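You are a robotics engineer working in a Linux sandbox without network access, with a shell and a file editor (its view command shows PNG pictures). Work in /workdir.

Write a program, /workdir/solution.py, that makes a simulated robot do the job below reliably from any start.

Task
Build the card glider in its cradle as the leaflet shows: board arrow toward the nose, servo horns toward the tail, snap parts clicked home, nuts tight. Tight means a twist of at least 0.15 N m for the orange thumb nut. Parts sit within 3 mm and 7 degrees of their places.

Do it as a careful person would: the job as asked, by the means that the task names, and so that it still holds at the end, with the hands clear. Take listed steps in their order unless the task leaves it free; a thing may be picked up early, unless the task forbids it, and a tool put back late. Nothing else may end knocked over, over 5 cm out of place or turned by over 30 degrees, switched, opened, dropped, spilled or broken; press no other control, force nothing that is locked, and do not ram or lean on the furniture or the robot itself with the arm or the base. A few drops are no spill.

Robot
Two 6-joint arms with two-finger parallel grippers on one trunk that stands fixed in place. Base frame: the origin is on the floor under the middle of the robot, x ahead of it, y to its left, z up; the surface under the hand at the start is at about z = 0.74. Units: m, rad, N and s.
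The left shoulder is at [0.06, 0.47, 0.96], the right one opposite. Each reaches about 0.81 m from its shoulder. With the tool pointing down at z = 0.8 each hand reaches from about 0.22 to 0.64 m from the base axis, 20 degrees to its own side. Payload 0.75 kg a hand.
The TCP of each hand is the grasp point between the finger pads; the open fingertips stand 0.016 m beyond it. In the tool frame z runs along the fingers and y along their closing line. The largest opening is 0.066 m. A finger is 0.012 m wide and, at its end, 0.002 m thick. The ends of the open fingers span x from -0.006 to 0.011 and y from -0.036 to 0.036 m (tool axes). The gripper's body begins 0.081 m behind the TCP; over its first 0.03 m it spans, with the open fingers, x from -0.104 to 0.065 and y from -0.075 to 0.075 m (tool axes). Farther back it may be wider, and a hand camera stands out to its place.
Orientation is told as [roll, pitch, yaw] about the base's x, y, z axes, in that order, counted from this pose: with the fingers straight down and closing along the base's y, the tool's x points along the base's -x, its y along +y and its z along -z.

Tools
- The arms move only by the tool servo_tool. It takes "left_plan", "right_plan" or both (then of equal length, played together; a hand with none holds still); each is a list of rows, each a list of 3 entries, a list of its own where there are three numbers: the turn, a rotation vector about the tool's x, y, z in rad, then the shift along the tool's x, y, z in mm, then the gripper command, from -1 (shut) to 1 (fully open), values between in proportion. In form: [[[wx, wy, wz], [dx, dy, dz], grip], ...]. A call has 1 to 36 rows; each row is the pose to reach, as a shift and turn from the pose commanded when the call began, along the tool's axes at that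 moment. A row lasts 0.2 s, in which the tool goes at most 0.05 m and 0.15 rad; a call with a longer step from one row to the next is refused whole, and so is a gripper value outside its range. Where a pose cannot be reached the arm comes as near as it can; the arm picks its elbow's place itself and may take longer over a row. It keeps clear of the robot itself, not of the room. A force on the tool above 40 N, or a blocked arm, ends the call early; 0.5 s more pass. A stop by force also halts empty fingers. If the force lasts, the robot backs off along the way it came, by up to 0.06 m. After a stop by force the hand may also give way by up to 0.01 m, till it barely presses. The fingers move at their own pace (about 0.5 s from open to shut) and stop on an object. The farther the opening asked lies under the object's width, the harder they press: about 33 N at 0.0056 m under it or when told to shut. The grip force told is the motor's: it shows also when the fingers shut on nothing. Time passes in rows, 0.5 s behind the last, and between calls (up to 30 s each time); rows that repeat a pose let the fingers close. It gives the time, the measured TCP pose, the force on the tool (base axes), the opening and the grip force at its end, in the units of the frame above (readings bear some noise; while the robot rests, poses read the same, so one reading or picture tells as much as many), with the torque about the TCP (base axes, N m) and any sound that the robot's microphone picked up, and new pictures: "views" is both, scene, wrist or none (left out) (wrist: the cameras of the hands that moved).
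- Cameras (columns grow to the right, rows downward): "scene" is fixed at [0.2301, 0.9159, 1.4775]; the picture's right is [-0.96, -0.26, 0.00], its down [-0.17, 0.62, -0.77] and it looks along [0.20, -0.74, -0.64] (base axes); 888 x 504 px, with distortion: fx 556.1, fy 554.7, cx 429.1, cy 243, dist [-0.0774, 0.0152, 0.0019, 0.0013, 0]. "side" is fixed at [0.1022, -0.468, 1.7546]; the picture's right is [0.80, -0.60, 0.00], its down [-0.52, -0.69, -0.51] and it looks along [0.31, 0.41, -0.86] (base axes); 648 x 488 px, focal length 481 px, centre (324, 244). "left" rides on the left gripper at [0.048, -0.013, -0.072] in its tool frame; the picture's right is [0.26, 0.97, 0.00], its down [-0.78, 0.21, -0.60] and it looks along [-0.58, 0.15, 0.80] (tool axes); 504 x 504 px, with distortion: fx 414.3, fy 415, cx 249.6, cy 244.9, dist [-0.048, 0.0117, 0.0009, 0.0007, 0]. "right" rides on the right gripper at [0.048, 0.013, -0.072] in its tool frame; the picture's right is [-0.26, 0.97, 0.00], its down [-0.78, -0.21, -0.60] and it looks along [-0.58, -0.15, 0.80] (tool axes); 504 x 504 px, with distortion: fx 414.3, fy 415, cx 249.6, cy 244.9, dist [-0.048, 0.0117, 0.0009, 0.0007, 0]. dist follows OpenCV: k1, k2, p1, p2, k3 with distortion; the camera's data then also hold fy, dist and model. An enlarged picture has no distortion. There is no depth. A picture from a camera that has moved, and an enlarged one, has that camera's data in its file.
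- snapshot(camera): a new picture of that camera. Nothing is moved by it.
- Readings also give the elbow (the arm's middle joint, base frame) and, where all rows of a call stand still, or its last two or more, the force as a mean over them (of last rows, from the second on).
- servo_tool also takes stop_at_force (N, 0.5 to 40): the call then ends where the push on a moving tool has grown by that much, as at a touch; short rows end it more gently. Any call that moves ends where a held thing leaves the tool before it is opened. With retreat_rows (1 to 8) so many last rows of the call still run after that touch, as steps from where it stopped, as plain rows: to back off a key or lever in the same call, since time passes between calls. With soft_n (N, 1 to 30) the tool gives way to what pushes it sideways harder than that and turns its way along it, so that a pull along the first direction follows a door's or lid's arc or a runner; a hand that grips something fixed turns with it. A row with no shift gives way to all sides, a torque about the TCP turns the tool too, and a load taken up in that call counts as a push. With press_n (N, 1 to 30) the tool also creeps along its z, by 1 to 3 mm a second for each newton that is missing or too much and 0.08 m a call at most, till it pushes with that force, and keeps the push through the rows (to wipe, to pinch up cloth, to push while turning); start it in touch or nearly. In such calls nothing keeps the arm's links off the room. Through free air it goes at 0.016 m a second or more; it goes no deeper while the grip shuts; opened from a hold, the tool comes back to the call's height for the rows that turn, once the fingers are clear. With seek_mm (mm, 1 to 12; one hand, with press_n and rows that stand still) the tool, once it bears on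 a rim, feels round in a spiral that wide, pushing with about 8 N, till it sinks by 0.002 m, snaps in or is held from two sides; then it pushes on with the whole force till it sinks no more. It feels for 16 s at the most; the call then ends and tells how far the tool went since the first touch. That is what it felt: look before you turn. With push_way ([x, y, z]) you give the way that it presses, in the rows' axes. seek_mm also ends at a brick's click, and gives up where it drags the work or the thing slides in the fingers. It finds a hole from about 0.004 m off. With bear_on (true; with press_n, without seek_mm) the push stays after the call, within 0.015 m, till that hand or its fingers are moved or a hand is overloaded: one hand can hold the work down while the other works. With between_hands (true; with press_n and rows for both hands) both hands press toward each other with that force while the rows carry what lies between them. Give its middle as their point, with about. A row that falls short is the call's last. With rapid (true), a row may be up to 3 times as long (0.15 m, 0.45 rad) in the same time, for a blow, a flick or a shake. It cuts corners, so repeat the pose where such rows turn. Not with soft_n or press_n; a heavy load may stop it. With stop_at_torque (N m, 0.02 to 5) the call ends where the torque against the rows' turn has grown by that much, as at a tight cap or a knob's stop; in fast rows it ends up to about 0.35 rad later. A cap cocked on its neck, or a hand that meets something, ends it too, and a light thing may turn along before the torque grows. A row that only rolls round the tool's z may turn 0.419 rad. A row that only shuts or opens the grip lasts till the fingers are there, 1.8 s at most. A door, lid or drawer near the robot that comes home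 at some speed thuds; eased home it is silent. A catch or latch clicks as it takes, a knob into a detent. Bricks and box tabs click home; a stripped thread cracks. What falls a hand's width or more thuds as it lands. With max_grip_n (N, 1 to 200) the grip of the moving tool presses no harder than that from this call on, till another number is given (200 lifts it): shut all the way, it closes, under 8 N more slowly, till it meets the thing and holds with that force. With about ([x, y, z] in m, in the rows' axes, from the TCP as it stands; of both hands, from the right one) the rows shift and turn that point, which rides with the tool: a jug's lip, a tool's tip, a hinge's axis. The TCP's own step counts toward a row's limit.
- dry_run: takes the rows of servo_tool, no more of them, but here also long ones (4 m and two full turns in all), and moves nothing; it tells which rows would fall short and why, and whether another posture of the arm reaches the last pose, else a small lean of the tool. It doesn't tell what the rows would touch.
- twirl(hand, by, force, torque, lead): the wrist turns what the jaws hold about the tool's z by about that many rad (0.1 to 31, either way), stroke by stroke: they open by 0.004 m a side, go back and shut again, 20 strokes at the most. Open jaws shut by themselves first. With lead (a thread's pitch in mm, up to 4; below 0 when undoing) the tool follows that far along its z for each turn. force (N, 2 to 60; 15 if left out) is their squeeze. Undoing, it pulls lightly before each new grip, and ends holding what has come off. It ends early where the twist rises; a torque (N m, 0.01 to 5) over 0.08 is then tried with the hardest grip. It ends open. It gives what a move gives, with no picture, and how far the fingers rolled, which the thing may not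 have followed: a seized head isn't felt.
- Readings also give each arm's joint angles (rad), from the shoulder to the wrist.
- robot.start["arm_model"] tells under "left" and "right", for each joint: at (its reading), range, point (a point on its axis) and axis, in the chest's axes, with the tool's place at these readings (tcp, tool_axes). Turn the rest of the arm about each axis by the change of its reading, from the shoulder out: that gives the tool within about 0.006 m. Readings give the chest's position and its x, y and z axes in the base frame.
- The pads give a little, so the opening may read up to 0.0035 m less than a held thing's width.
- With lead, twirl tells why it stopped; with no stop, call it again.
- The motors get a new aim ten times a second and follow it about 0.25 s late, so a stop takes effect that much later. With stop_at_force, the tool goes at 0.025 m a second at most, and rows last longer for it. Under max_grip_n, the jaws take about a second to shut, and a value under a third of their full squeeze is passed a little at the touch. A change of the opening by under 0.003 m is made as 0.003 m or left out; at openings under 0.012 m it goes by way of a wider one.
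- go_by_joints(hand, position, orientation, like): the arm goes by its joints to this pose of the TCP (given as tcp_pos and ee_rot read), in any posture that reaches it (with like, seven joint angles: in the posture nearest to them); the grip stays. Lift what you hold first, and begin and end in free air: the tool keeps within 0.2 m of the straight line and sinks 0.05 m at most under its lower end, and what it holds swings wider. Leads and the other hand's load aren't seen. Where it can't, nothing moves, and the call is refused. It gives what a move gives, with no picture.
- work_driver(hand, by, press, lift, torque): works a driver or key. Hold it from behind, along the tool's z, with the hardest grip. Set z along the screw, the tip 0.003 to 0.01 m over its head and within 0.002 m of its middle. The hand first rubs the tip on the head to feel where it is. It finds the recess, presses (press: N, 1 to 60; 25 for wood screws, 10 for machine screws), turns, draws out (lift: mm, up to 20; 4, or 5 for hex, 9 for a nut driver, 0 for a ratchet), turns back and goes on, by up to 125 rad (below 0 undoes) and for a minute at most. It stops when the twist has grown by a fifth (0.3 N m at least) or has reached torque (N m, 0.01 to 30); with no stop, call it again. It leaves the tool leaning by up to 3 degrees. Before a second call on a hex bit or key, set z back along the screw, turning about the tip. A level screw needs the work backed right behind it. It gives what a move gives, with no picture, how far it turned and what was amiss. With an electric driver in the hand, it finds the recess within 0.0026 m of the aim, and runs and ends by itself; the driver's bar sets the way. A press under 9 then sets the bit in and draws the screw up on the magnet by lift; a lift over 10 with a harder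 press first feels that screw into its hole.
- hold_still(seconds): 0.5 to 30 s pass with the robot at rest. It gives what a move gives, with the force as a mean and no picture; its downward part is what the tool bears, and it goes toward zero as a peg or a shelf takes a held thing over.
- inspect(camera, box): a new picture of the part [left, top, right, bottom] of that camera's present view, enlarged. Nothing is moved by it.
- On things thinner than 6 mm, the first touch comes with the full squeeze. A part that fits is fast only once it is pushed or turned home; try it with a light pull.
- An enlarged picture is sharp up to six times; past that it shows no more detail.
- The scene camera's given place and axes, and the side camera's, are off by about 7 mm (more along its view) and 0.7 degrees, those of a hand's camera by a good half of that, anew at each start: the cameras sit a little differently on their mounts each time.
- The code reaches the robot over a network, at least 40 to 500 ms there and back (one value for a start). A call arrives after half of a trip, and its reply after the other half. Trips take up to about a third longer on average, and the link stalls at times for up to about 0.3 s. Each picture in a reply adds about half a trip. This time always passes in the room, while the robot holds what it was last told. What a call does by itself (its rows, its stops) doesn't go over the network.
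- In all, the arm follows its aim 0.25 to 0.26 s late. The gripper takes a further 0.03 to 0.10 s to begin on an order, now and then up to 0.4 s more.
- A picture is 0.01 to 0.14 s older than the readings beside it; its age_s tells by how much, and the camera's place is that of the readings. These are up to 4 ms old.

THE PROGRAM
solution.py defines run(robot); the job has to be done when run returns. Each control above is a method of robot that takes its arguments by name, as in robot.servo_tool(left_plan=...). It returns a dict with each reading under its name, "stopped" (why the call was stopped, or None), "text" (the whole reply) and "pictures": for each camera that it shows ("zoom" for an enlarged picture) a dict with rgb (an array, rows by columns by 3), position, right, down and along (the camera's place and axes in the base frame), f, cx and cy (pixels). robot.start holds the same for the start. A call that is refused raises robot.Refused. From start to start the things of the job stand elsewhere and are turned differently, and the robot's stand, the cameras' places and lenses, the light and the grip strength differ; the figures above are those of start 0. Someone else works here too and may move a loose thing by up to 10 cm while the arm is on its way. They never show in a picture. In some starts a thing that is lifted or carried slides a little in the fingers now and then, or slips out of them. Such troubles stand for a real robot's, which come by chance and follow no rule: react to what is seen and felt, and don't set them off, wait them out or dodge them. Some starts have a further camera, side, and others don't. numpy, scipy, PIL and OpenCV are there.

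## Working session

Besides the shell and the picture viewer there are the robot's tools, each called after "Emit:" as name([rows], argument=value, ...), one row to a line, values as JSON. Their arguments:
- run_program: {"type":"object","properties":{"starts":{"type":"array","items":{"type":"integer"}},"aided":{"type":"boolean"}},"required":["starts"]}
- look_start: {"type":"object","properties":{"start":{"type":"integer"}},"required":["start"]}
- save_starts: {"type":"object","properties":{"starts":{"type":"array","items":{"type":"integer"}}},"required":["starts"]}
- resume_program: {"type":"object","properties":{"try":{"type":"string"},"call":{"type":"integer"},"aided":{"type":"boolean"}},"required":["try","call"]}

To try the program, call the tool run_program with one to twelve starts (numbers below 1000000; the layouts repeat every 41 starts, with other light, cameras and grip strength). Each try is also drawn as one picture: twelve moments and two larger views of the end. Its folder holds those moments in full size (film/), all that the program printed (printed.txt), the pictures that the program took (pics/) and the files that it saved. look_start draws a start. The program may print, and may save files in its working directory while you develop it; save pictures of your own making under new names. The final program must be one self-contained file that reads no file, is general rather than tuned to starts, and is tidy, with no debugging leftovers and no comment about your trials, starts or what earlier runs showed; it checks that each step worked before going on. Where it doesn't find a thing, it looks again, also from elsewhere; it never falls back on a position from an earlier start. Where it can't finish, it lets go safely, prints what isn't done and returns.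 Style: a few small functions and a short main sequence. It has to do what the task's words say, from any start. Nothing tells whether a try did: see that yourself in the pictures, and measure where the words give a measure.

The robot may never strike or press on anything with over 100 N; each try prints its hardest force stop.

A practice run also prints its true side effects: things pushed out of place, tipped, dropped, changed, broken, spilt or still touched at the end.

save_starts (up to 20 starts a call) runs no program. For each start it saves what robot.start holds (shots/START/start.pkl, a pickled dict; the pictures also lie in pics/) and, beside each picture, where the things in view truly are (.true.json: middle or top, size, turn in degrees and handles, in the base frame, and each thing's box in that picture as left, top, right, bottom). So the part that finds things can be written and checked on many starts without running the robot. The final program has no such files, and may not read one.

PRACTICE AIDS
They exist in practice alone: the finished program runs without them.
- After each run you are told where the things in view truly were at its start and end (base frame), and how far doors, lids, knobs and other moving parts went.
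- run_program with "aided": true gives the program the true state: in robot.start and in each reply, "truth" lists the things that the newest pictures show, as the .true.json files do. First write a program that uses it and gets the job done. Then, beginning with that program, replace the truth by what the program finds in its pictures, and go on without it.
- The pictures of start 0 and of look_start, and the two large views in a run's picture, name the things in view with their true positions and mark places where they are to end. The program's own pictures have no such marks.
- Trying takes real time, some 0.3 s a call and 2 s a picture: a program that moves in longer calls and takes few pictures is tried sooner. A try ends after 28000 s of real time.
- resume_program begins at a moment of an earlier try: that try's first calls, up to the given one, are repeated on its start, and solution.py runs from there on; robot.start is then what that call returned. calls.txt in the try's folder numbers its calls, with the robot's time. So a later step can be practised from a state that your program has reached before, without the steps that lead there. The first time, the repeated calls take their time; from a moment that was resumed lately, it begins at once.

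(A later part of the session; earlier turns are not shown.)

```bash
cd /workdir; cat src/01_math.py src/02_shape.py src/03_kit.py
```

```text
"""Builds the card glider: finds the kit with the hand cameras, then fits its parts in the leaflet's order."""
import itertools
from functools import cached_property, lru_cache

import cv2
import numpy as np
from numpy.linalg import inv, norm
from scipy.spatial import ConvexHull
from scipy.spatial.transform import Rotation

# ---------------------------------------------------------------- poses (mm, rad)

DEG = np.pi / 180
TABLE_Z = 740.0


class Trouble(Exception):
    """A step did not work out."""


def turn(vector):
    return cv2.Rodrigues(np.array(vector, float))[0]


def pose(place=(0, 0, 0), axes=np.eye(3)):
    matrix = np.eye(4)
    matrix[:3, :3], matrix[:3, 3] = axes, place
    return matrix


def shift(x=0.0, y=0.0, z=0.0):
    return pose((x, y, z))


def spin(x=0.0, y=0.0, z=0.0):
    return pose(axes=turn((x, y, z)))


def nudge(six):
    """The pose for a shift (first three numbers) and a rotation vector (last three)."""
    return pose(six[:3], turn(six[3:]))


def gap(start, end):
    """The six numbers with which start @ nudge(...) gives end."""
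    step = inv(start) @ end
    return np.r_[step[:3, 3], Rotation.from_matrix(step[:3, :3]).as_rotvec()]


def carry(matrix, points):
    return np.asarray(points, float) @ matrix[:3, :3].T + matrix[:3, 3]


def apart(start, end, point):
    """How a point that rides along shifts from one pose to another, and the turn, in the room's axes."""
    return np.r_[carry(end, point) - carry(start, point), Rotation.from_matrix(end[:3, :3] @ start[:3, :3].T).as_rotvec()]


def unit(vectors):
    return vectors / np.maximum(norm(vectors, axis=-1, keepdims=True), 1e-9)


def doubt(mm, degrees, frame=np.eye(4)):
    """Covariance of a nudge whose spread is given along and about the axes of `frame`."""
    root = np.kron(np.eye(2), frame[:3, :3])
    root[:3, 3:] = np.cross(frame[:3, 3], frame[:3, :3].T).T
    root = root * np.r_[np.ones(3) * mm, np.ones(3) * np.array(degrees) * DEG]
    return root @ root.T


# ---------------------------------------------------------------- shapes made of coloured convex solids

# Each colour as seen against the table: log brightness, log red/green, log blue/green, then their spreads.
TINTS = {
    'table': (-0.1, 0.0, 0.0, 0.4, 0.05, 0.035),
    'white': (0.45, 0.28, 0.16, 0.35, 0.06, 0.045),
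    'paper': (0.4, 0.3, 0.11, 0.45, 0.06, 0.06),
    'wood': (0.2, 0.44, -0.15, 0.35, 0.06, 0.07),
    'card': (0.15, 0.46, -0.09, 0.25, 0.07, 0.05),
    'orange': (-0.05, 0.86, -0.46, 0.4, 0.16, 0.25),
    'red': (-0.3, 1.25, 0.1, 0.55, 0.3, 0.12),
    'blue': (-0.45, -0.25, 0.7, 0.4, 0.27, 0.17),
    'black': (-1.15, 0.27, 0.1, 0.4, 0.11, 0.11),
    'pcb': (0.15, 0.01, -0.06, 0.25, 0.07, 0.05),
    'grey': (-0.4, 0.16, 0.06, 0.38, 0.06, 0.05),
    'glass': (-0.05, 0.18, 0.13, 0.3, 0.06, 0.04),
    'hole': (-0.5, 0.3, 0.0, 0.7, 0.45, 0.35),
    'silver': (0.0, 0.26, 0.14, 0.6, 0.06, 0.05)}
TINT, TINT_SPREAD = np.hsplit(np.array(list(TINTS.values())), 2)
LOG_RGB = TINT @ np.array([[3, 3, 3], [2, -1, -1], [-1, -1, 2]]) / 3


def box(x, y, z):
    return np.array(list(itertools.product(x, y, z)), float)


def both(half, middle=0.0):
    return middle - half, middle + half


def slab(outline, z):
    return np.array([(x, y, level) for x, y in outline for level in z], float)


def round_solid(x, y, *rings, sides=12):
    """A solid of revolution about an upright axis, from (radius, height) rings."""
    angles = np.arange(sides) * 2 * np.pi / sides
    return np.array([(x + r * np.cos(a), y + r * np.sin(a), z) for r, z in rings for a in angles])


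def spot(x, y, radius, z):
    return round_solid(x, y, (radius, z - 0.01), (radius, z + 0.01))


def peg(x, y, radius, foot, top):
    return round_solid(x, y, (radius, foot), (radius, top - radius), (radius / 2, top))


def bevelled(x, y, z, foot, top):
    """A box with its lower and upper edges cut back."""
    ends = [box((x[0] + cut, x[1] - cut), (y[0] + cut, y[1] - cut), (level,)) for cut, level in zip((foot, top), z)]
    return np.vstack([box(x, y, (z[0] + foot, z[1] - top)), *ends])


def walls(x, y, inner_x, inner_y, z):
    return [box((x[0], inner_x[0]), y, z), box((inner_x[1], x[1]), y, z),
            box(inner_x, (y[0], inner_y[0]), z), box(inner_x, (inner_y[1], y[1]), z)]


def mirrored(*solids):
    return [solid * (1, side, 1) for solid in solids for side in (1, -1)]


class Shape:
    """Coloured convex solids, with the planes that bound them and the edges between these."""

    def __init__(self, **solids_by_colour):
        self.by_colour = solids_by_colour
        self.solids = [solid for group in solids_by_colour.values() for solid in group]
        colours = [list(TINTS).index(name) for name, group in solids_by_colour.items() for _ in group]
        self.corners = np.vstack(self.solids)
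        planes, edges, first, offset = [], [], [], 0
        for solid in self.solids:
            hull = ConvexHull(solid)
            face = np.argmax(hull.equations[:, :3] @ hull.equations[:, :3].T > 0.99999, axis=1)
            kept, face = np.unique(face, return_inverse=True)
            first.append(len(planes))
            for i, j in zip(*np.nonzero(face[hull.neighbors] > face[:, None])):
                ends = np.delete(hull.simplices[i], j) + offset
                edges.append([*ends, face[i] + first[-1], face[hull.neighbors[i, j]] + first[-1]])
            planes += list(hull.equations[kept])
            offset += len(solid)
        self.planes, self.edges = np.array(planes), np.array(edges)
        self.first, self.last = np.array(first), np.array(first[1:] + [len(planes)])
        self.colours = np.repeat(colours, self.last - self.first)
        self.centres = np.array([solid.mean(0) for solid in self.solids])
        self.radii = np.array([norm(solid - solid.mean(0), axis=1).max() for solid in self.solids])
        self.middle = (self.corners.min(0) + self.corners.max(0)) / 2
        self.half = self.corners.max(0) - self.middle
        self.radius = norm(self.corners - self.middle, axis=1).max()

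    def hit(self, eye, rays):
        """For unit rays from eye: the distance to the shape (inf for a miss) and the plane met."""
        distance, plane = np.full(len(rays), np.inf), np.zeros(len(rays), int)
        height, toward = self.planes[:, :3] @ eye + self.planes[:, 3], self.centres - eye
        aimed = (toward @ rays.T) ** 2 > ((toward ** 2).sum(1) - self.radii ** 2)[:, None]
        for solid in np.flatnonzero(aimed.any(1)):
            start, end, near = self.first[solid], self.last[solid], np.flatnonzero(aimed[solid])
            slope = self.planes[start:end, :3] @ rays[near].T + 1e-12
            reach = -height[start:end, None] / slope
            entry = np.where(slope < 0, reach, -np.inf)
            inside, leave = entry.max(0), np.where(slope > 0, reach, np.inf).min(0)
            met = (inside < leave) & (inside > 0) & (inside < distance[near])
            distance[near[met]], plane[near[met]] = inside[met], start + entry[:, met].argmax(0)
        return distance, plane

    def clearance(self, points):
        """About how far each point lies outside the shape."""
        result = (abs(points - self.middle) - self.half).max(1)
        near = np.flatnonzero(result < 40)
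        if len(near):
            heights = self.planes[:, :3] @ points[near].T + self.planes[:, 3:]
            nearest = np.min([heights[start:end].max(0) for start, end in zip(self.first, self.last)], axis=0)
            result[near] = np.maximum(result[near], nearest)
        return result

    def skin(self, spacing):
        """Points about evenly spread over the surfaces of the solids."""
        points = []
        for triangle in np.vstack([solid[ConvexHull(solid).simplices] for solid in self.solids]):
            n = int(np.ptp(triangle, axis=0).max() / spacing) + 1
            points.append(np.array([(i, j, n - i - j) for i in range(n + 1) for j in range(n + 1 - i)]) @ triangle / n)
        points = np.vstack([self.corners, *points])
        return points[np.unique(np.floor(points / spacing), axis=0, return_index=True)[1]]

    @cached_property
    def points(self):
        return np.vstack([self.corners, self.skin(8)])

    @cached_property
    def outline(self):
        return self.skin(20)

    def edge_samples(self, eye, spacing):
        """Edge numbers and fractions along them, for the creases and outlines that face the eye."""
        facing = self.planes[:, :3] @ eye + self.planes[:, 3] > 0
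        a, b = self.edges[:, 2], self.edges[:, 3]
        sharp = (self.planes[a, :3] * self.planes[b, :3]).sum(1) < 0.75
        length = norm(self.corners[self.edges[:, 0]] - self.corners[self.edges[:, 1]], axis=1)
        shown = (facing[a] != facing[b]) | (sharp & facing[a])
        counts = np.where(shown & (length > 0.5), np.ceil(length / spacing), 0).astype(int)
        edge = np.repeat(np.arange(len(counts)), counts)
        return edge, (np.arange(len(edge)) - np.repeat(np.cumsum(counts) - counts, counts) + 0.5) / counts[edge]


def trace(things, eye, rays):
    """Distance, colour number and surface normal of what each ray meets among (shape, pose) pairs."""
    distance, colour = np.full(len(rays), 1e5), np.zeros(len(rays), int)
    normal = np.tile((0.0, 0.0, 1.0), (len(rays), 1))
    for shape, where in things:
        reach, plane = shape.hit(carry(inv(where), eye), rays @ where[:3, :3])
        met = reach < distance
        distance[met], colour[met] = reach[met], shape.colours[plane[met]]
        normal[met] = shape.planes[plane[met], :3] @ where[:3, :3].T
    return distance, colour, normal


def clearance(things, points):
    """About how far each point lies from the nearest of these things, up to 100 mm."""
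    result, middle, radius = np.full(len(points), 100.0), (points.min(0) + points.max(0)) / 2, norm(np.ptp(points, axis=0))
    for shape, where in things:
        if norm(carry(where, shape.middle) - middle) < shape.radius + radius / 2 + 60:
            result = np.minimum(result, shape.clearance((points - where[:3, 3]) @ where[:3, :3]))
    return result


# ---------------------------------------------------------------- the kit (x to the nose, z up, origin underneath)


def card_panel(root, tip):
    """A swept card and its black leading edge, from (trailing x, leading x, y) at root and tip."""
    (back_a, front_a, a), (back_b, front_b, b) = root, tip
    border = [(front_a - 9, a), (front_b - 9, b)]
    return slab([(back_a, a), (back_b, b), *border], (0, 3)), slab([(front_a, a), (front_b, b), *border], (0, 3))


def wing(side):
    card, edge = (solid * (1, side, 1) for solid in card_panel((-51, 43, 14), (-41, 1, 124)))
    return Shape(white=[box(both(30), both(14), (0, 10))], hole=[spot(x, 0, 3.7, 10) for x in (15, -18)],
                 card=[card], black=[edge])


def nose_section(x, half, foot, top, cut):
    return np.vstack([box((x,), both(half), (foot + 2, top - cut)), box((x,), both(half - cut), (top,)),
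                      box((x,), both(half - 2), (foot,))])


def hatch_rim(ends):
    """One side of the clear lid, cut back so that the lip shows through it."""
    return np.vstack([slab(ends, (5, 7)), slab(ends - 3.4 * np.sign(ends), (5,))])


TAIL_CARD, TAIL_EDGE = card_panel((-32, 24, 11), (-32, -6, 75))
SHAPES = {
    'board': Shape(
        pcb=[box(both(20), both(29), (0, 1.6))], hole=[spot(0, y, 3.2, 1.6) for y in (23, -23)],
        black=[box(x, both(24), (1.6, 10.5)) for x in ((15, 20), (-20, -15))] + [box((-12, -1), (5, 16), (1.6, 3))],
        white=[box((-11, 1), (-8, -2), (1.6, 1.62)), slab([(1, -13), (1, 3), (13, -5)], (1.6, 1.62))]),
    'receiver': Shape(red=[bevelled(both(10), both(17), (0, 20), 1.5, 0.8)]),
    'battery': Shape(blue=[bevelled(both(15), both(30), (0, 22), 1.5, 1.5)]),
    'boom': Shape(white=[
        *[box(x, both(14), (0, 22)) for x in ((-84.5, -24.9), (3.9, 19.1), (47.9, 62.2), (76.8, 84.5))],
        *mirrored(box((-24.9, 47.9), (6.9, 14), (0, 22)), box((62.2, 76.8), (7.3, 14), (0, 22))),
        box((-24.9, 47.9), both(14), (0, 3)), *[peg(x, 0, 3, 22, 44) for x in (-72.5, -46.5)]]),
    'servo': Shape(
        grey=[bevelled(both(14), both(6.5), (0, 27), 1, 0), box(both(19), both(6.5), (19, 21)),
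              round_solid(-7.5, 0, (6.2, 27), (6.2, 31))],
        white=[round_solid(-7.5, 0, (3.6, 31), (3.6, 35)), box((-21, -7.5), both(2.5), (33, 34.5))],
        silver=[box(both(10), both(6.51), (5.5, 15.5))]),
    'tailplane': Shape(white=[box(both(22), both(11), (0, 10))], hole=[spot(x, 0, 3.5, 10) for x in (13, -13)],
                       card=mirrored(TAIL_CARD), black=mirrored(TAIL_EDGE)),
    'fin': Shape(orange=[box(both(22), both(9), (0, 14))], hole=[spot(x, 0, 3.8, 0) for x in (13, -13)],
                 card=[np.vstack([box((-22, 22), both(1.5), (14,)), box((-26, -6), both(1.5), (72,))])]),
    'left wing': wing(1),
    'right wing': wing(-1),
    'nut': Shape(orange=[round_solid(0, 0, (12, 6), (12, 18), sides=20), round_solid(0, 0, (7, 0), (7, 6))],
                 hole=[spot(0, 0, 3.3, 18)]),
    'hatch': Shape(
        glass=[*mirrored(hatch_rim([(85, 42), (-85, 42)])), *[hatch_rim([(x, 42), (x, -42)]) for x in (85, -85)],
               box(both(78.6), both(35.6), (0, 0.05))],
        grey=[*mirrored(box(both(70), (35.6, 38.6), (0, 5))),
              *[box(both(1.5, x), both(30), (0, 5)) for x in (80.1, -80.1)]],
        black=[bevelled(both(22), both(6), (7, 23), 0, 0.8)]),
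    'nose': Shape(orange=[np.vstack([nose_section(-29.5, 28, 0, 24, 4), nose_section(-4.5, 28, 0, 24, 4),
                                     nose_section(15.5, 19, 0.2, 19, 4), nose_section(29.5, 7, 2, 12, 3.5)])])}
CRADLE = Shape(
    white=[*walls(both(85), both(42), both(82), both(39), (22, 53)), box(both(85), both(42), (22, 24.5)),
           *walls(both(18.4, 48), both(33.4), both(15.6, 48), both(30.6), (24.5, 31)),
           *walls(both(13.4, -54), both(20.4), both(10.6, -54), both(17.6), (24.5, 31)),
           *[box(both(14.5, x), both(14), (22, 29)) for x in (99.5, -99.5)],
           *[box(both(7, x), both(7), (29, 43.3)) for x in (101, -101)],
           *mirrored(box((-20, 12), (19.1, 26.9), (24.5, 33)), peg(-4, 23, 2.35, 33, 40.3),
                     box((-12, 48), (42, 72), (32.6, 43)), peg(0, 58, 3, 43, 57.3),
                     *walls((-64, -26), (42, 68), both(14.35, -45), both(6.85, 57), (29.5, 51.2)),
                     box((-64, -26), (42, 68), (29.5, 32)))],
    silver=mirrored(round_solid(33, 58, (3, 43), (3, 63.8), (2, 65.3))),
    black=[solid * (end, 1, 1) for end in (1, -1)
           for solid in mirrored(box((85.3, 93), (31, 42), (8, 26.5)), box((68, 84), (42, 51), (8, 26.5)))],
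    wood=[box((-262, 118), both(54), (0, 8)), box((-5, 35), both(150), (0, 8)), box((-83, 105), both(27), (8, 22)),
          box((-246, -207), both(12), (8, 29)), *mirrored(box((-5, 35), (132.3, 148), (8, 42.8)))])
LEAFLET = Shape(paper=[np.vstack([box((0, 3), both(210), (4,)), box((152, 155), both(210), (268,))]),
                       box((0, 190), both(210), (0, 4))])
PLATFORM = Shape(black=[box((-200, 176), both(590), (780, 838)),
                        *mirrored(round_solid(60, 470, (85, 838), (85, 1000)))])
HAND_BODY = Shape(black=[box((-25, 32), both(76), (-112, -81)), box((-106, -20), both(32), (-160, -98)),
                         box((38, 68), both(26), (-92, -60)), box(both(45), both(45), (-245, -112))])
FINGER_SECTIONS = [(-1.4, 8.6, 0, 1.8, 16), (-14.7, 16.3, 3.7, 18.4, -22.1), (-22.3, 22.5, 5.8, 24.6, -44),
                   (-25, 27, 6, 24, -52), (-19, 19, 7, 24, -81)]
TIP = shift(3.6, 0, 16)
WIDEST = 66.0


def finger(opening, sections=FINGER_SECTIONS):
    rings = [box((x0, x1), (opening / 2 + inner, opening / 2 + outer), (z,)) for x0, x1, inner, outer, z in sections]
    return list(map(np.vstack, zip(rings, rings[1:])))


@lru_cache(None)
def hand_points(opening):
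    """Points on the hand, and the room that each should keep."""
    end, rest = Shape(black=finger(opening)[:1]), Shape(black=finger(opening)[1:])
    points = np.vstack([*mirrored(end.corners, end.skin(3.5), rest.skin(9)), HAND_BODY.corners, HAND_BODY.skin(20)])
    return points, 0.8 + 0.07 * (TIP[2, 3] - points[:, 2])
```

```bash
cd /workdir; cat src/04_see.py src/05_arm.py
```

```text
# ---------------------------------------------------------------- fitting shapes to pictures


def pixel_grid(low, high, step):
    return np.stack(np.meshgrid(*(np.arange(a, b + 1, step) for a, b in zip(low, high))), -1)


class Picture:
    """A hand camera's picture; `where` is the camera's pose and `hand` are the fingers before it."""

    def __init__(self, data, arm):
        self.smooth = cv2.GaussianBlur(np.asarray(data['rgb'], np.float32), (0, 0), 0.7)
        self.size = np.array(self.smooth.shape[1::-1])
        self.focal = np.array([data['f'], data.get('fy', data['f'])])
        self.centre = np.array([data['cx'], data['cy']])
        self.dist = np.array(data.get('dist', np.zeros(5)), float)
        self.arm, self.joints, self.fingers = arm, arm.joints, Shape(black=mirrored(*finger(arm.opening)))
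        self.locate()

    def locate(self):
        self.tool, self.where = self.arm.tool_at(self.joints), self.arm.camera_at(self.joints)
        self.eye, self.hand = self.where[:3, 3], [(self.fingers, self.tool)]

    def bend(self, flat):
        k1, k2, p1, p2, _ = self.dist
        square = np.minimum(flat ** 2 @ (1, 1), 2.5)[..., None]
        return flat * (1 + k1 * square + k2 * square ** 2 + 2 * (flat @ (p2, p1))[..., None]) + square * (p2, p1)

    def pixels(self, points):
        local = carry(inv(self.where), points)
        return self.bend(local[..., :2] / np.maximum(local[..., 2:], 1)) * self.focal + self.centre

    def rays(self, pixels):
        flat = seen = (np.asarray(pixels, float) - self.centre) / self.focal
        for _ in range(3):
            flat = flat + seen - self.bend(flat)
        return unit(np.insert(flat, 2, 1, axis=-1)) @ self.where[:3, :3].T

    def on_level(self, pixels, z):
        rays = self.rays(pixels)
        return self.eye + rays * (z - self.eye[2]) / np.minimum(rays[..., 2:], -0.01)

    def shows(self, pixels):
        return ((pixels > 3) & (pixels < self.size - 4)).all(-1)

    def enlarged(self, coarse_mask):
        return cv2.resize(coarse_mask.astype(np.uint8), tuple(self.size), interpolation=cv2.INTER_NEAREST) > 0

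    def covered(self, things, margin):
        """The pixels that these things take up, and those within `margin` pixels of them."""
        grid = pixel_grid((2, 2), self.size - 1, 4)
        met = trace(things, self.eye, self.rays(grid.reshape(-1, 2)))[1].reshape(grid.shape[:2]) > 0
        return self.enlarged(cv2.dilate(met.astype(np.uint8), np.ones((margin // 2 + 1,) * 2)))

    @cached_property
    def clear(self):
        return np.pad(~self.covered(self.hand, 4)[1:-1, 1:-1], 1)

    @cached_property
    def likeness(self):
        """For each colour, how surely each pixel has it rather than the table's or a better fitting one."""
        red, green, blue = np.moveaxis(np.log(self.smooth + 6), 2, 0)
        light, warm, cool = (red + green + blue) / 3, red - green, blue - green
        tint = np.dstack([light, warm, cool])
        table = (warm + cool < -0.25) & (warm < -0.08) & (cool < 0.03) & (light > 3.7)
        if table.mean() > 0.2 or self.arm.table_tint is None:
            self.arm.table_tint = np.median(tint[table], axis=0)
        tint -= self.arm.table_tint
        density = np.array([np.exp(-0.5 * (tint - middle) ** 2 @ spread ** -2) / spread.prod()
                            for middle, spread in zip(np.float32(TINT), np.float32(TINT_SPREAD))])
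        rival = np.array([density[1:].max(0) / 4] + [density[0] + density.max(0) / 8] * (len(TINT) - 1))
        return density / (density + rival + 0.5)


def match(picture, shape, where, reach, clear):
    """Slides the shape over the `clear` pixels by up to `reach` mm: how well its colours agree at best, and where."""
    middle = carry(where, shape.middle)
    scale = picture.focal[0] / norm(middle - picture.eye)
    step = max(1, int(scale * shape.radius / 18))
    most = min(int(reach * scale / step), 20) * step
    outline = np.clip(picture.pixels(carry(where, shape.corners)), -150, picture.size + 150).astype(int)
    low, high = outline.min(0) - 3 * step, outline.max(0) + 3 * step
    grid, field = pixel_grid(low, high, step), pixel_grid(low - most, high + most, step).astype(np.float32)
    colour = trace([(shape, where)], picture.eye, picture.rays(grid.reshape(-1, 2)))[1].reshape(grid.shape[:2])
    near = (cv2.dilate((colour > 0).astype(np.uint8), np.ones((5, 5))) > 0) & (colour != list(TINTS).index('hole'))
    if not near.any():
        return 0.0, where
    seen = cv2.remap(clear.view(np.uint8), field, None, cv2.INTER_NEAREST).astype(np.float32)
    agreement, weights, shown = 0, 0, 0
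    for tint in np.unique(colour[near]):
        members = (near & (colour == tint)).astype(np.float32)
        agreed = cv2.remap(picture.likeness[tint], field, None, cv2.INTER_NEAREST) * seen
        agreed, counted = (cv2.matchTemplate(values, members, cv2.TM_CCORR) for values in (agreed, seen))
        weight = np.sqrt(members.sum())
        agreement, weights, shown = agreement + weight * np.log((agreed + 0.3) / (counted + 1)), weights + weight, shown + counted
    score = np.exp(agreement / weights) * np.minimum(shown / near.sum() / 0.6, 1)
    lag = np.array(np.unravel_index(score.argmax(), score.shape))[::-1] * step - most
    return float(score.max()), pose(picture.on_level(picture.pixels(middle) + lag, middle[2]) - middle) @ where


class Edges:
    """The visible edge points of a shape in a picture, and the edges that the picture has across each of them."""

    def __init__(self, picture, shape, where, others, span):
        self.picture, self.span, eye = picture, span, picture.eye
        scale = norm(carry(where, shape.middle) - eye) / picture.focal[0]
        edge, fraction = shape.edge_samples(carry(inv(where), eye), min(5 * scale, shape.radius / 12))
        start, end = shape.corners[shape.edges[edge, 0]], shape.corners[shape.edges[edge, 1]]
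        local = start + fraction[:, None] * (end - start)
        inside = picture.shows(picture.pixels(carry(where, local)))
        local, along = local[inside], (end - start)[inside] @ where[:3, :3].T
        points = carry(where, local)
        across = unit(np.cross(points - eye, along))
        (far_a, colour_a, normal_a), (far_b, colour_b, normal_b) = (
            trace([(shape, where), *others], eye, unit(points + side * across - eye)) for side in (0.04, -0.04))
        differ = (colour_a != colour_b) | (abs(far_a - far_b) > 2) | ((normal_a * normal_b).sum(1) < 0.9)
        keep = differ & (np.minimum(far_a, far_b) > norm(points - eye, axis=1) - 0.6)
        self.local, self.at = local[keep], picture.pixels(points[keep])
        self.across = unit(picture.pixels(points[keep] + 0.1 * across[keep]) - self.at)
        self.contrast = LOG_RGB[colour_a[keep]] - LOG_RGB[colour_b[keep]]
        self.slopes = np.stack([self.offsets(where @ nudge(step)) for step in np.eye(6) * 1e-4], 1) * 1e4

    def offsets(self, where):
        return ((self.picture.pixels(carry(where, self.local)) - self.at) * self.across).sum(1)

    def response(self):
        line = self.at[:, None] + np.arange(-self.span - 1, self.span + 2)[None, :, None] * self.across[:, None]
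        along = self.across[:, None, ::-1] * (1, -1)
        profile = sum(cv2.remap(self.picture.smooth, (line + side * along).astype(np.float32), None,
                                cv2.INTER_LINEAR, borderMode=cv2.BORDER_REPLICATE) for side in (-1.5, 0, 1.5)) / 3
        change = profile[:, 2:] - profile[:, :-2]
        level = np.sqrt(profile[:, self.span + 1].mean(-1, keepdims=True) + 30)
        expected = (change * unit(self.contrast)[:, None]).sum(-1)
        distinct = norm(self.contrast, axis=1, keepdims=True) > 1.0
        return np.where(distinct, np.maximum(expected, 0), norm(change, axis=-1)) / level

    def peaks(self):
        """Offsets and weights (0 to 1) of the strongest edges across each point."""
        response = self.response()
        left, middle, right = response[:, :-2], response[:, 1:-1], response[:, 2:]
        weight = np.where((middle > left) & (middle >= right), middle ** 2 / (middle ** 2 + 1.0), 0)
        fine = 0.5 * (left - right) / np.minimum(left - 2 * middle + right, -1e-6)
        offset = np.arange(1 - self.span, self.span, dtype=np.float32) + np.clip(fine, -0.5, 0.5)
        best = np.argsort(-weight, axis=1)[:, :6]
        return (np.take_along_axis(np.float32(values), best, 1) for values in (offset, weight))


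def best_nudge(edges, middle, spread):
    """The nudge that lays most edge points on found edges, with its score and information matrix."""
    (offset, weight), slopes, span, stiffness = edges.peaks(), edges.slopes, edges.span, inv(spread)
    guesses = np.zeros((1, 6))
    if span > 6:
        drawn = np.random.default_rng(0).normal(size=(1500, 6)) @ np.linalg.cholesky(spread).T + middle
        lags = np.arange(-span, span + 1)
        table = (weight[..., None] * np.exp(-0.5 * ((offset[..., None] - lags) / (span / 7)) ** 2)).max(1)
        index = np.clip(np.rint(drawn @ slopes.T).astype(int) + span, 0, 2 * span)
        guesses = np.vstack([guesses, drawn[np.argsort(-table[np.arange(len(table)), index].sum(1))[:24]]])
    for width in np.geomspace(max(span / 6, 1.0), 0.7, 7):
        pull = weight * np.exp(np.float32(-0.5 / width ** 2) * (offset - np.float32(guesses @ slopes.T)[..., None]) ** 2)
        aim, pull = offset[np.arange(len(offset)), pull.argmax(2)], pull.max(2)
        weighted = slopes.T * pull[:, None] / (1.5 * width) ** 2
        information = weighted @ slopes
        guesses = np.linalg.solve(information + stiffness,
                                  weighted @ aim[..., None] + (stiffness @ middle)[:, None])[..., 0]
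    away = guesses - middle
    best = np.argmax(pull.sum(1) - ((away @ stiffness) * away).sum(1))
    return guesses[best], pull[best].mean(), information[best]


class Fit:
    """The pose of a shape, near a guess, that agrees best with the edges in a picture."""

    def __init__(self, picture, shape, guess, spread, others, spans=(14, 7, 4)):
        self.where = guess
        for span in spans:
            edges = Edges(picture, shape, self.where, others, span)
            self.count = len(edges.at)
            if self.count < 15:
                self.score = 0.0
                return
            step, self.score, information = best_nudge(edges, gap(self.where, guess), spread)
            self.where = self.where @ nudge(step)
        self.spread = inv(information + inv(doubt(50, 30)))


def best_fit(fits):
    return max(fits, key=lambda fit: fit.score)


# ---------------------------------------------------------------- the arms

UPPER_ARM, FOREARM, HAND, ELBOW_OFFSET = 305.9, 300.0, 199.7, 0.1974
DOWN = spin(y=np.pi)
JOINT_LOW = np.array([-2.6, -1.6, 0.65, -1.7, 0.35, -2.95])
JOINT_HIGH = np.array([2.6, 1.205, 2.85, 1.7, 2.1, 2.95])
# How far (rad) each joint stays off its aim after falling and after rising: sag and friction.
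LAG = np.array([[3, 23, 7, 3, 8, 3], [-3, -4, -13, -3, 1, -3]]) / 1000
STIFFNESS = np.array([75, 265, 227, 30, 100, 10]) * 1000.0
# Spread of an arm's errors: joint offsets, sag under gravity, and the seat of its camera.
ARM_ERRORS = np.r_[np.array([1.5, 1, 1, 3.5, 1.5, 3.5, 0.4, 0.4, 0.5, 0.5]) * DEG, 2.5, 2.5, 5, np.full(3, 0.4 * DEG)]


def forward(shoulder, joints):
    heading, lift, elbow, twist, pitch, roll = joints
    return (pose(shoulder) @ spin(z=heading) @ spin(y=lift + ELBOW_OFFSET) @ shift(z=UPPER_ARM)
            @ spin(y=elbow - ELBOW_OFFSET) @ spin(z=twist) @ shift(z=FOREARM) @ spin(y=pitch)
            @ spin(z=roll) @ shift(z=HAND))


def inverse(shoulder, tools):
    """Joint angles (elbow up, wrist bent down) for tool poses; a far pose leaves the elbow straight."""
    x, y, z = (tools[..., :3, 3] - HAND * tools[..., :3, 2] - shoulder).T
    heading = np.arctan2(y, x)
    bend = np.arccos(np.minimum((x * x + y * y + z * z - UPPER_ARM ** 2 - FOREARM ** 2) / (2 * UPPER_ARM * FOREARM), 1))
    lean = np.arctan2(np.hypot(x, y), z) - np.arctan2(FOREARM * np.sin(bend), UPPER_ARM + FOREARM * np.cos(bend))
    a, b, c = (tools[..., row, :3].T for row in range(3))
    a, b = np.cos(heading) * a + np.sin(heading) * b, np.cos(heading) * b - np.sin(heading) * a
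    a, c = np.cos(lean + bend) * a - np.sin(lean + bend) * c, np.sin(lean + bend) * a + np.cos(lean + bend) * c
    return np.array([heading, lean - ELBOW_OFFSET, bend + ELBOW_OFFSET, np.arctan2(b[2], a[2]),
                     np.arctan2(np.hypot(a[2], b[2]), c[2]), np.arctan2(c[1], -c[0])]).T


class Calibration:
    """A Kalman filter over the cradle's place (x, y, heading) and the errors of both arms."""

    def __init__(self):
        self.state = np.r_[450.0, 0.0, -np.pi / 2, np.zeros(2 * len(ARM_ERRORS))]
        self.spread = np.diag(np.r_[80, 80, 5 * DEG, ARM_ERRORS, ARM_ERRORS] ** 2)

    def cradle(self):
        return shift(*self.state[:2], TABLE_Z) @ spin(z=self.state[2])

    def slopes(self, predict):
        """How the pose that predict() gives moves with each number of the state."""
        state, here, columns = self.state, predict(), []
        for self.state in state + np.eye(len(state)) * 1e-4:
            columns.append(gap(here, predict()) * 1e4)
        self.state = state
        return np.array(columns).T

    def doubt(self, predict):
        slopes = self.slopes(predict)
        return slopes @ self.spread @ slopes.T

    def learn(self, predict, measured, spread):
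        """Takes in a measurement of the pose that predict() gives, unless it is far from believable."""
        before = self.state
        for _ in range(3):
            slopes = self.slopes(predict)
            surprise = gap(predict(), measured) + slopes @ (self.state - before)
            weight = inv(slopes @ self.spread @ slopes.T + spread)
            gain = self.spread @ slopes.T @ weight
            self.state = before + gain @ surprise
        if surprise @ weight @ surprise > 60:
            self.state = before
            return False
        self.spread = self.spread - gain @ slopes @ self.spread
        self.spread = (self.spread + self.spread.T) / 2
        return True


class Arm:
    """One arm. `joints` are as read, `aim` as commanded; poses of the tool are true ones."""

    def __init__(self, robot, side, calibration):
        self.robot, self.side, self.calibration = robot, side, calibration
        self.sign = 1 if side == 'left' else -1
        self.shoulder = np.array([60.0, 470.0 * self.sign, 960.0])
        self.errors = np.arange(len(ARM_ERRORS)) + 3 + len(ARM_ERRORS) * (side == 'right')
        self.read(robot.start)
        self.aim, self.grip = self.joints, WIDEST
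        camera = robot.start['pictures'][side]
        axes = Rotation.from_matrix(np.array([camera['right'], camera['down'], camera['along']]).T).as_matrix()
        self.seat = inv(forward(self.shoulder, self.joints)) @ pose(1000 * np.array(camera['position']), axes)
        self.held, self.held_width, self.grasp, self.in_hand = None, 0.0, None, None
        self.table_tint, self.parked, self.snapped = None, False, False

    def read(self, reply):
        axes = Rotation.from_euler('xyz', reply[self.side + '_ee_rot']).as_matrix()
        self.joints = inverse(self.shoulder, pose(1000 * np.array(reply[self.side + '_tcp_pos']), axes) @ DOWN)
        self.opening, self.lift = 1000 * reply[self.side + '_gripper_width'], reply[self.side + '_force'][2]
        self.torque = np.array(reply[self.side + '_ft_torque'])
        return reply

    def offsets(self, joints):
        errors, (_, lift, elbow, _, pitch, _) = self.calibration.state[self.errors], joints.T
        upper, fore, hand = np.sin([lift + ELBOW_OFFSET, lift + elbow, lift + elbow + pitch])
        sag = np.array([errors[6] * upper + errors[7] * fore, errors[8] * fore, errors[9] * hand])
        return errors[:6] + sag.T @ np.eye(6)[[1, 2, 4]]

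    def tool_at(self, joints):
        return forward(self.shoulder, joints + self.offsets(joints))

    def mount(self):
        return self.seat @ nudge(self.calibration.state[self.errors][10:])

    def camera_at(self, joints):
        return self.tool_at(joints) @ self.mount()

    @property
    def tool(self):
        return self.tool_at(self.joints)

    def joints_for(self, tool):
        joints = inverse(self.shoulder, tool)
        return joints - self.offsets(joints - self.offsets(joints))

    def strain(self, tools):
        """How awkward poses are for the arm: 0 if easy, infinite if out of its range."""
        joints = self.joints_for(tools)
        slack = np.minimum(joints - JOINT_LOW, JOINT_HIGH - joints)
        strain = 3 * (np.maximum(1 - slack / (0.3, 0.2, 0.45, 0.6, 0.3, 0.3), 0) ** 2).sum(-1)
        return np.where(slack.min(-1) < 0, np.inf, strain)

    def play(self, aims, views='none', **options):
        """One call of the servo through these joint aims."""
        start = forward(self.shoulder, self.aim)
        steps = [gap(start, forward(self.shoulder, aim)) for aim in aims]
        rows = [[step[3:].tolist(), step[:3].tolist(), float(2 * self.grip / WIDEST - 1)] for step in steps]
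        reply = self.read(self.robot.servo_tool(**{self.side + '_plan': rows}, views=views, **options))
        self.aim = self.joints if 'now the measured one' in reply['text'] else aims[-1]
        self.snapped |= any(line.startswith('heard') and 'snap' in line for line in reply['text'].splitlines())
        if self.held and self.opening < self.held_width - 4:
            lost, self.held = self.held, None
            raise Trouble(f'the {lost.kind} slipped out of the fingers')
        return reply

    def follow(self, path, pace=1.0):
        """Goes through the joint angles of `path`, aiming ahead of each joint by its lag."""
        aims, last = [self.aim], self.joints
        for joints in path:
            moving, rising = abs(joints - last) > 0.0005, (joints > last).astype(int)
            start = np.where(moving, last - LAG[rising, range(6)], aims[-1])
            if norm(joints - last) < 0.15 and norm(start - aims[-1]) > 0.002:
                aims.append(start)
            aims += self.between(aims[-1], np.where(moving, joints - LAG[rising, range(6)], start), pace)
            last = joints
        self.glide(aims[1:])

    def between(self, start, end, pace):
        """Joint aims from start to end in steps that one row may take."""
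        count = 1
        while True:
            aims = np.linspace(start, end, count + 1)
            poses = [forward(self.shoulder, aim) for aim in aims]
            worst = max(max(norm(step[:3]) / 46, norm(step[3:]) / 0.14) for step in map(gap, poses, poses[1:])) / pace
            if worst <= 1:
                return list(aims[1:])
            count = max(count + 1, int(count * worst))

    def glide(self, path):
        """Goes through these joint aims as they are."""
        aims = [self.aim]
        for aim in path:
            aims += self.between(aims[-1], aim, 1.0)
        for first in range(1, len(aims), 18):
            reply = self.play(aims[first:first + 18] + aims[-1:] * (first + 18 >= len(aims)))
            if reply['stopped'] or 'as far as the arm can' in reply['text']:
                self.resync()
                raise Trouble(f'the {self.side} arm was stopped on its way')

    def line(self, goal):
        """Joint angles along the straight way to a tool pose."""
        start = self.tool
        step = gap(start, goal)
        count = int(max(norm(step[:3]) / 25, norm(step[3:]) / 0.1)) + 1
        return [self.joints_for(start @ nudge(step * (i + 1) / count)) for i in range(count)]

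    def slopes(self, point):
        """How a point of the tool shifts and how the tool turns with each joint, in the room's axes."""
        here = self.tool
        return np.array([apart(here, self.tool_at(self.joints + step), point) for step in np.eye(6) * 1e-5]).T * 1e5

    def step_for(self, wanted, point):
        """A small joint step: down by the shoulder, sideways by waist and wrist, which stick least."""
        slopes, step = self.slopes(point), np.zeros(6)
        step[1] = wanted[2] / slopes[2, 1]
        weights, free = np.array([1, 1, 0, 30, 30, 50]), [0, 3, 4, 5]
        rows = slopes[:, free] * weights[:, None]
        step[free] = np.linalg.solve(rows.T @ rows + np.diag(np.array([100, 5, 5, 5]) ** 2),
                                     rows.T @ ((wanted - slopes @ step) * weights))
        return step

    def move(self, aim, pace=0.15, rests=3):
        return self.play(self.between(self.aim, aim, pace) + [aim] * rests)

    def trim(self, goal, point, sink=0.0):
        """Halves the sideways miss of a point of the tool, and lowers it by `sink`."""
        wanted = apart(self.tool, goal, point) / 2
        wanted[2] = -sink
        return self.move(self.aim + self.step_for(wanted, point))

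    def press(self, point, force):
        """Bears down with a point of the tool, with about this many newtons, and in no other way."""
        return self.move(self.joints - LAG.mean(0) - self.slopes(point)[2] * (force + 4) / STIFFNESS)

    def wiggle(self, size):
        """Circles with the wrist, ever wider up to `size` rad and back, and rocks about the tool's axis."""
        phase = np.arange(1, 33)[:, None] * np.pi / 4
        width = 0.004 + size * np.minimum(phase / (6 * np.pi), 1)
        wrist = np.hstack([np.cos(phase), np.sin(phase), np.sin(0.6 * phase)]) * width
        return self.play([*(self.aim + np.pad(wrist, ((0, 0), (3, 0)))), self.aim, self.aim])

    def relax(self):
        """Takes all push off the joints."""
        return self.move(self.joints - LAG.mean(0), 0.4, 1)

    def resync(self):
        """Makes the commanded pose the one that is read."""
        reading = forward(self.shoulder, self.joints) @ inv(DOWN)
        self.aim = self.joints
        self.read(self.robot.go_by_joints(hand=self.side, position=(reading[:3, 3] / 1000).tolist(),
                                          orientation=Rotation.from_matrix(reading[:3, :3]).as_euler('xyz').tolist()))

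    def set_grip(self, opening, **options):
        self.grip = min(opening, WIDEST)
        return self.play([self.aim] * 2, **options)

    def look(self):
        return Picture(self.play([self.aim], views='wrist')['pictures'][self.side], self)
```

```bash
cd /workdir; cat src/06_bench.py src/07_move.py
```

```text
# ---------------------------------------------------------------- what lies on the bench

# For each kind: how many there are, the colour that gives it away, and the rolls at which it usually lies.
KINDS = {
    'receiver': (1, 'red', (0,)), 'battery': (1, 'blue', (0,)), 'nose': (1, 'orange', (0,)),
    'fin': (1, 'orange', (97.4, -97.4, 0)), 'nut': (2, 'orange', (0,)), 'boom': (1, 'white', (0, 90, -90)),
    'left wing': (1, 'white', (0,)), 'right wing': (1, 'white', (0,)), 'tailplane': (1, 'white', (0,)),
    'board': (1, 'white', (0,)), 'servo': (4, 'white', (0,)), 'hatch': (1, 'black', (0,))}
SYMMETRY = {'receiver': 2, 'battery': 2, 'hatch': 2, 'nut': 18}
TABLE_AREA = np.array([(190, -580), (850, 700)])


def lying(shape, place, yaw, rest=np.eye(4)):
    """The pose of a shape on the table, with its middle over `place`."""
    where = spin(z=yaw) @ rest @ shift(*-shape.middle)
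    return shift(*place[:2], TABLE_Z - carry(where, shape.corners)[:, 2].min()) @ where


def rests_of(kind):
    return [spin(x=roll * DEG) for roll in KINDS[kind][2]]


def level_doubt(shape, where, mm, degrees):
    """A spread along and about the room's axes, through the shape's middle."""
    return doubt(mm, degrees, pose(shape.middle, where[:3, :3].T))


class Part:
    def __init__(self, kind, where, score=1.0):
        self.kind, self.shape, self.where, self.score = kind, SHAPES[kind], where, score

    @property
    def middle(self):
        return carry(self.where, self.shape.middle)


class Bench:
    """The arms and all that is known to be on the table; fitted parts are kept in the cradle's frame."""

    def __init__(self, robot):
        self.robot, self.calibration = robot, Calibration()
        self.arms = [Arm(robot, side, self.calibration) for side in ('left', 'right')]
        self.loose, self.fitted, self.leaflet, self.cradle_found = [], [], None, False

    @property
    def cradle(self):
        return self.calibration.cradle()

    def fixtures(self):
        return ([(PLATFORM, np.eye(4))] + [(CRADLE, self.cradle)] * self.cradle_found
                + [(LEAFLET, self.leaflet)] * (self.leaflet is not None))

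    def missing(self):
        """The kinds of which not all parts are accounted for."""
        known = [part.kind for part in self.loose + self.fitted + [arm.held for arm in self.arms] if part]
        return [kind for kind in KINDS if known.count(kind) < KINDS[kind][0]]

    def things(self, but=None):
        return (self.fixtures() + [(part.shape, self.cradle @ part.where) for part in self.fitted if part is not but]
                + [(part.shape, part.where) for part in self.loose if part is not but])

    def around(self, picture, shape=None, but=None):
        """All that may hide a shape in this picture."""
        arm = picture.arm
        held = [(arm.held.shape, picture.tool @ arm.in_hand)] if arm.held and arm.held is not but else []
        return picture.hand + held + [thing for thing in self.things(but) if thing[0] is not shape]


def sight_fingers(picture):
    """Learns from the open fingers how the camera sits on the hand."""
    arm = picture.arm
    spread = arm.calibration.doubt(lambda: inv(arm.mount()))
    fit = Fit(picture, picture.fingers, picture.tool, spread, [], (50, 16, 6))
    log('fingers', arm.side, fit.score, fit.count, gap(picture.tool, fit.where))  #D
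    seen = inv(picture.where) @ fit.where
    return fit.score > 0.45 and arm.calibration.learn(lambda: inv(arm.mount()), seen, fit.spread + doubt(0.25, 0.2))


def sight_cradle(bench, picture):
    """Finds the cradle in a picture and learns from it; gives its pose as this picture has it, or None."""
    def predict():
        return inv(picture.arm.camera_at(picture.joints)) @ bench.cradle

    spread = bench.calibration.doubt(predict) + doubt(1.0, 0.3)
    others = [thing for thing in bench.around(picture, CRADLE) if thing[0] is not SHAPES['hatch']]
    if np.trace(spread[:3, :3]) < 6 ** 2:
        fit = Fit(picture, CRADLE, bench.cradle, spread, others, (20, 8, 4))
    else:
        guesses = [match(picture, CRADLE, bench.cradle @ spin(z=yaw * DEG), 200, picture.clear) for yaw in range(-12, 13, 4)]
        guesses = [where for _, where in sorted(guesses, key=lambda guess: -guess[0])[:4]]
        fit = best_fit(Fit(picture, CRADLE, where, doubt((6, 6, 12), 2.5), others, (30, 12, 6, 4)) for where in guesses)
    seen = inv(picture.where) @ fit.where
    log('cradle', picture.arm.side, fit.score, fit.count, gap(bench.cradle, fit.where), 'prior', np.sqrt(np.trace(spread[:3, :3])))  #D
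    show(picture, [(CRADLE, fit.where)], others, 'cradle')  #D
    if fit.score < 0.48 or fit.count < 60:
        log('  cradle not taken')  #D
        return None
    bench.cradle_found |= bench.calibration.learn(predict, seen, fit.spread + doubt(0.6, 0.15))
    picture.locate()
    return picture.where @ seen


def sight_leaflet(bench, picture):
    others = bench.around(picture, LEAFLET)
    guesses = [match(picture, LEAFLET, shift(640, 60, TABLE_Z) @ spin(z=yaw * DEG), 200, picture.clear)
               for yaw in range(-15, 16, 5)]
    guesses = [where for _, where in sorted(guesses, key=lambda guess: -guess[0])[:3]]
    fit = best_fit(Fit(picture, LEAFLET, where, doubt((12, 12, 1), (0.3, 0.3, 3)), others, (30, 12, 5)) for where in guesses)
    log('leaflet', fit.score, fit.count, gap(np.eye(4), fit.where))  #D
    show(picture, [(LEAFLET, fit.where)], others, 'leaflet')  #D
    if fit.score > 0.6:
        bench.leaflet = fit.where


@lru_cache(None)
def key_patch(kind):
    """The middle of what has the kind's telling colour, and about the area that it shows."""
    corners = np.vstack(SHAPES[kind].by_colour[KINDS[kind][1]])
    return (corners.min(0) + corners.max(0)) / 2, ConvexHull(corners).area / 4


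def blobs(picture, colour, clear):
    """The patches of a colour on the table: their middles in the picture and their areas in square mm."""
    mask = (picture.likeness[list(TINTS).index(colour)] > 0.5) & clear
    _, _, stats, middles = cv2.connectedComponentsWithStats(mask.astype(np.uint8))
    for middle, pixels in zip(middles[1:], stats[1:, cv2.CC_STAT_AREA]):
        place = picture.on_level(middle, TABLE_Z + 10)
        if pixels > 15 and (TABLE_AREA[0] < place[:2]).all() and (place[:2] < TABLE_AREA[1]).all():
            yield middle, pixels * (norm(place - picture.eye) / picture.focal[0]) ** 2


def best_part(picture, kind, guesses, others, clear, reach=8):
    """The part that the most promising of these guessed poses turn out to show."""
    shape, parts = SHAPES[kind], []
    guesses = sorted((match(picture, shape, where, reach, clear) for where in guesses), key=lambda guess: -guess[0])
    for score, where in guesses[:3]:
        if score > max(0.3, 0.8 * guesses[0][0]):
            fit = Fit(picture, shape, where, level_doubt(shape, where, (3, 3, 2), (1, 1, 7)), others)
            parts.append(Part(kind, fit.where, np.sqrt(fit.score * match(picture, shape, fit.where, 0, clear)[0])))
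    return max(parts, key=lambda part: part.score, default=Part(kind, np.eye(4), 0.0))


def poses_at(picture, kind, pixel):
    """The ways in which a part may lie with its telling colour at this pixel."""
    for rest, yaw in itertools.product(rests_of(kind), range(0, 360 // SYMMETRY.get(kind, 1), 20)):
        where = lying(SHAPES[kind], (0, 0), yaw * DEG, rest)
        key = carry(where, key_patch(kind)[0])
        yield pose(picture.on_level(pixel, key[2]) - key) @ where


def sight_parts(bench, picture):
    """Adds the loose parts that a picture shows."""
    for colour in ('red', 'blue', 'orange', 'white', 'black'):
        sure = [part for part in bench.loose if part.score > 0.65]
        others = [thing for thing in bench.around(picture) if not any(thing[1] is part.where for part in bench.loose if part not in sure)]
        clear = picture.clear & ~picture.covered(others[1:], 4)
        for pixel, area in blobs(picture, colour, clear):
            kinds = [kind for kind in KINDS if KINDS[kind][1] == colour and 0.25 < area / key_patch(kind)[1] < 2.5
                     and sum(part.kind == kind for part in sure + bench.fitted) < KINDS[kind][0]]
            parts = [best_part(picture, kind, poses_at(picture, kind, pixel), others, clear) for kind in kinds]
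            log('  blob', colour, pixel, area, [(part.kind, round(part.score, 2)) for part in parts]) if parts else None  #D
            if parts:
                take_in(bench, max(parts, key=lambda part: part.score))
    show(picture, [(part.shape, part.where) for part in bench.loose], picture.hand + bench.fixtures(), 'parts')  #D


def take_in(bench, new):
    """Keeps a sighted part, unless a surer one lies in its place."""
    rivals = [part for part in bench.loose if clearance([(part.shape, part.where)], carry(new.where, new.shape.points)).min() < -2
              or norm(part.middle - new.middle) < 12]
    if new.score > max([0.5] + [part.score for part in rivals]):
        bench.loose = [part for part in bench.loose if part not in rivals] + [new]
        kin = sorted((part for part in bench.loose if part.kind == new.kind), key=lambda part: -part.score)
        spare = kin[KINDS[new.kind][0] - sum(part.kind == new.kind for part in bench.fitted):]
        bench.loose = [part for part in bench.loose if part not in spare]


# ---------------------------------------------------------------- getting about


def hand_room(things, tool, opening):
    """By how much (mm) the hand stays clear of the things and the table, beyond the room that it should keep."""
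    points, margins = hand_points(round(opening))
    points = carry(tool, points)
    return (np.minimum(clearance(things, points), points[:, 2] - TABLE_Z) - margins).min()


def arm_room(things, arm, joints):
    """The same for the hand, the forearm and what is held."""
    tool = arm.tool_at(joints)
    elbow = (pose(arm.shoulder) @ spin(z=joints[0]) @ spin(y=joints[1] + ELBOW_OFFSET) @ shift(z=UPPER_ARM))[:3, 3]
    forearm = np.linspace(elbow, carry(tool, (0, 0, -HAND)), 10)
    rooms = [hand_room(things, tool, arm.opening), clearance(things[1:] or things, forearm).min() - 50]
    if arm.held:
        points = carry(tool @ arm.in_hand, arm.held.shape.points)
        rooms.append(min(clearance(things, points).min(), points[:, 2].min() - TABLE_Z))
    return min(rooms)


def raised(arm, joints, rise):
    wrist = carry(forward(arm.shoulder, joints), (0, 0, -HAND)) - arm.shoulder
    angle = min(rise / norm(wrist[:2]), joints[1] - JOINT_LOW[1])
    return np.clip(joints + (0, -angle, 0, 0, angle, 0), np.minimum(joints, JOINT_LOW), np.maximum(joints, JOINT_HIGH))


def travel(bench, arm, goal):
    """Lifts the hand as far as needed, swings it over, and lowers it to the goal."""
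    for other in bench.arms:
        if other is not arm and not other.parked:
            park(bench, other)
    arm.parked = False
    swing(bench, arm, arm.joints_for(goal))


def swing(bench, arm, end):
    start, things = arm.joints, bench.things()
    hub = arm.joints_for(shift(330, 330 * arm.sign, 1000) @ DOWN)
    hub[5] = (start[5] + end[5]) / 2
    least = min(arm_room(things, arm, start), arm_room(things, arm, end))
    for by_hub, rise in [(False, 0), (False, 35), (False, 70), (False, 120), (True, 40), (True, 120), (False, 220), (True, 220)]:
        path = [start, raised(arm, start, rise), *[hub] * by_hub, raised(arm, end, rise), end]
        wanted = [min(least - 2, 5), *[min(20, least + rise / 2 + 10 * (norm(end - start) > 0.3) - 2)] * (1 + by_hub), min(least - 2, 5)]
        if all(arm_room(things, arm, joints) > room for a, b, room in zip(path, path[1:], wanted)
               for joints in np.linspace(a, b, int(abs((b - a) * (20, 20, 20, 8, 8, 5)).max()) + 2)):
            log('swing', arm.side, by_hub, rise, least)  #D
            arm.follow([b for a, b in zip(path, path[1:]) if norm(b - a) > 0.001] or [end])
            return
    raise Trouble(f'no clear way for the {arm.side} arm')


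def park(bench, arm):
    swing(bench, arm, arm.joints_for(shift(300, 520 * arm.sign, 1000) @ DOWN))
    arm.parked = True


def nearest_arm(bench, point):
    return min(bench.arms, key=lambda arm: norm(point - arm.shoulder))


def view(bench, arm, target, distance, side=0.0, roll=0.0, high=0.0):
    """Takes a picture of a point from about this far and from `side` degrees off the arm's own direction,
    with the point `high` degrees above the picture's middle."""
    poses, things = [], bench.things()
    heading = np.arctan2(*(np.array(target) - arm.shoulder)[1::-1])
    for aside, slant, scale in itertools.product((0, 20, -20, 45, -45), (10, 20, 30, 40, 50), (1, 1.25)):
        aimed = pose(target) @ spin(z=heading + (side + aside) * DEG) @ spin(y=-slant * DEG) @ DOWN @ spin(z=(90 + roll) * DEG)
        tool = aimed @ shift(z=-distance * scale) @ spin(x=-high * DEG) @ inv(arm.mount())
        poses.append((arm.strain(tool) + abs(aside) / 40 + slant / 20 + 6 * (scale - 1), tool))
    for cost, tool in sorted(poses, key=lambda entry: entry[0]):
        if cost < np.inf and arm_room(things, arm, arm.joints_for(tool)) > 30:
            travel(bench, arm, tool)
            return arm.look()
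    raise Trouble(f'no view for the {arm.side} arm')


def calibrate(bench, arm):
    """Looks at the cradle from several sides, which tells where it stands and where the arm truly is."""
    seen, knows_camera = 0, False
    for distance, side, roll in [(380, 0, 0), (300, 30, 50), (260, -20, -70), (330, 0, 130), (340, -30, 20), (280, 20, -30)]:
        picture = view(bench, arm, carry(bench.cradle, (-20, 0, 30)), distance, side * arm.sign, roll * arm.sign)
        knows_camera = knows_camera or sight_fingers(picture)
        picture.locate()
        seen += sight_cradle(bench, picture) is not None
        if seen and bench.leaflet is None:
            sight_leaflet(bench, view(bench, arm, (660, 60, 800), 480, 35 * arm.sign))
        if seen == 4 and knows_camera:
            return
    raise Trouble(f'the {arm.side} hand camera does not make out the cradle')


def survey(bench, arm, side=0.0):
    """Looks over the arm's half of the table for loose parts."""
    for x, y in [(310, 70), (560, 100), (620, 310), (620, 530), (340, 530), (340, 300)]:
        sight_parts(bench, view(bench, arm, (x, (y if arm.sign > 0 else 20 - 0.88 * y), TABLE_Z), 400, side))
```

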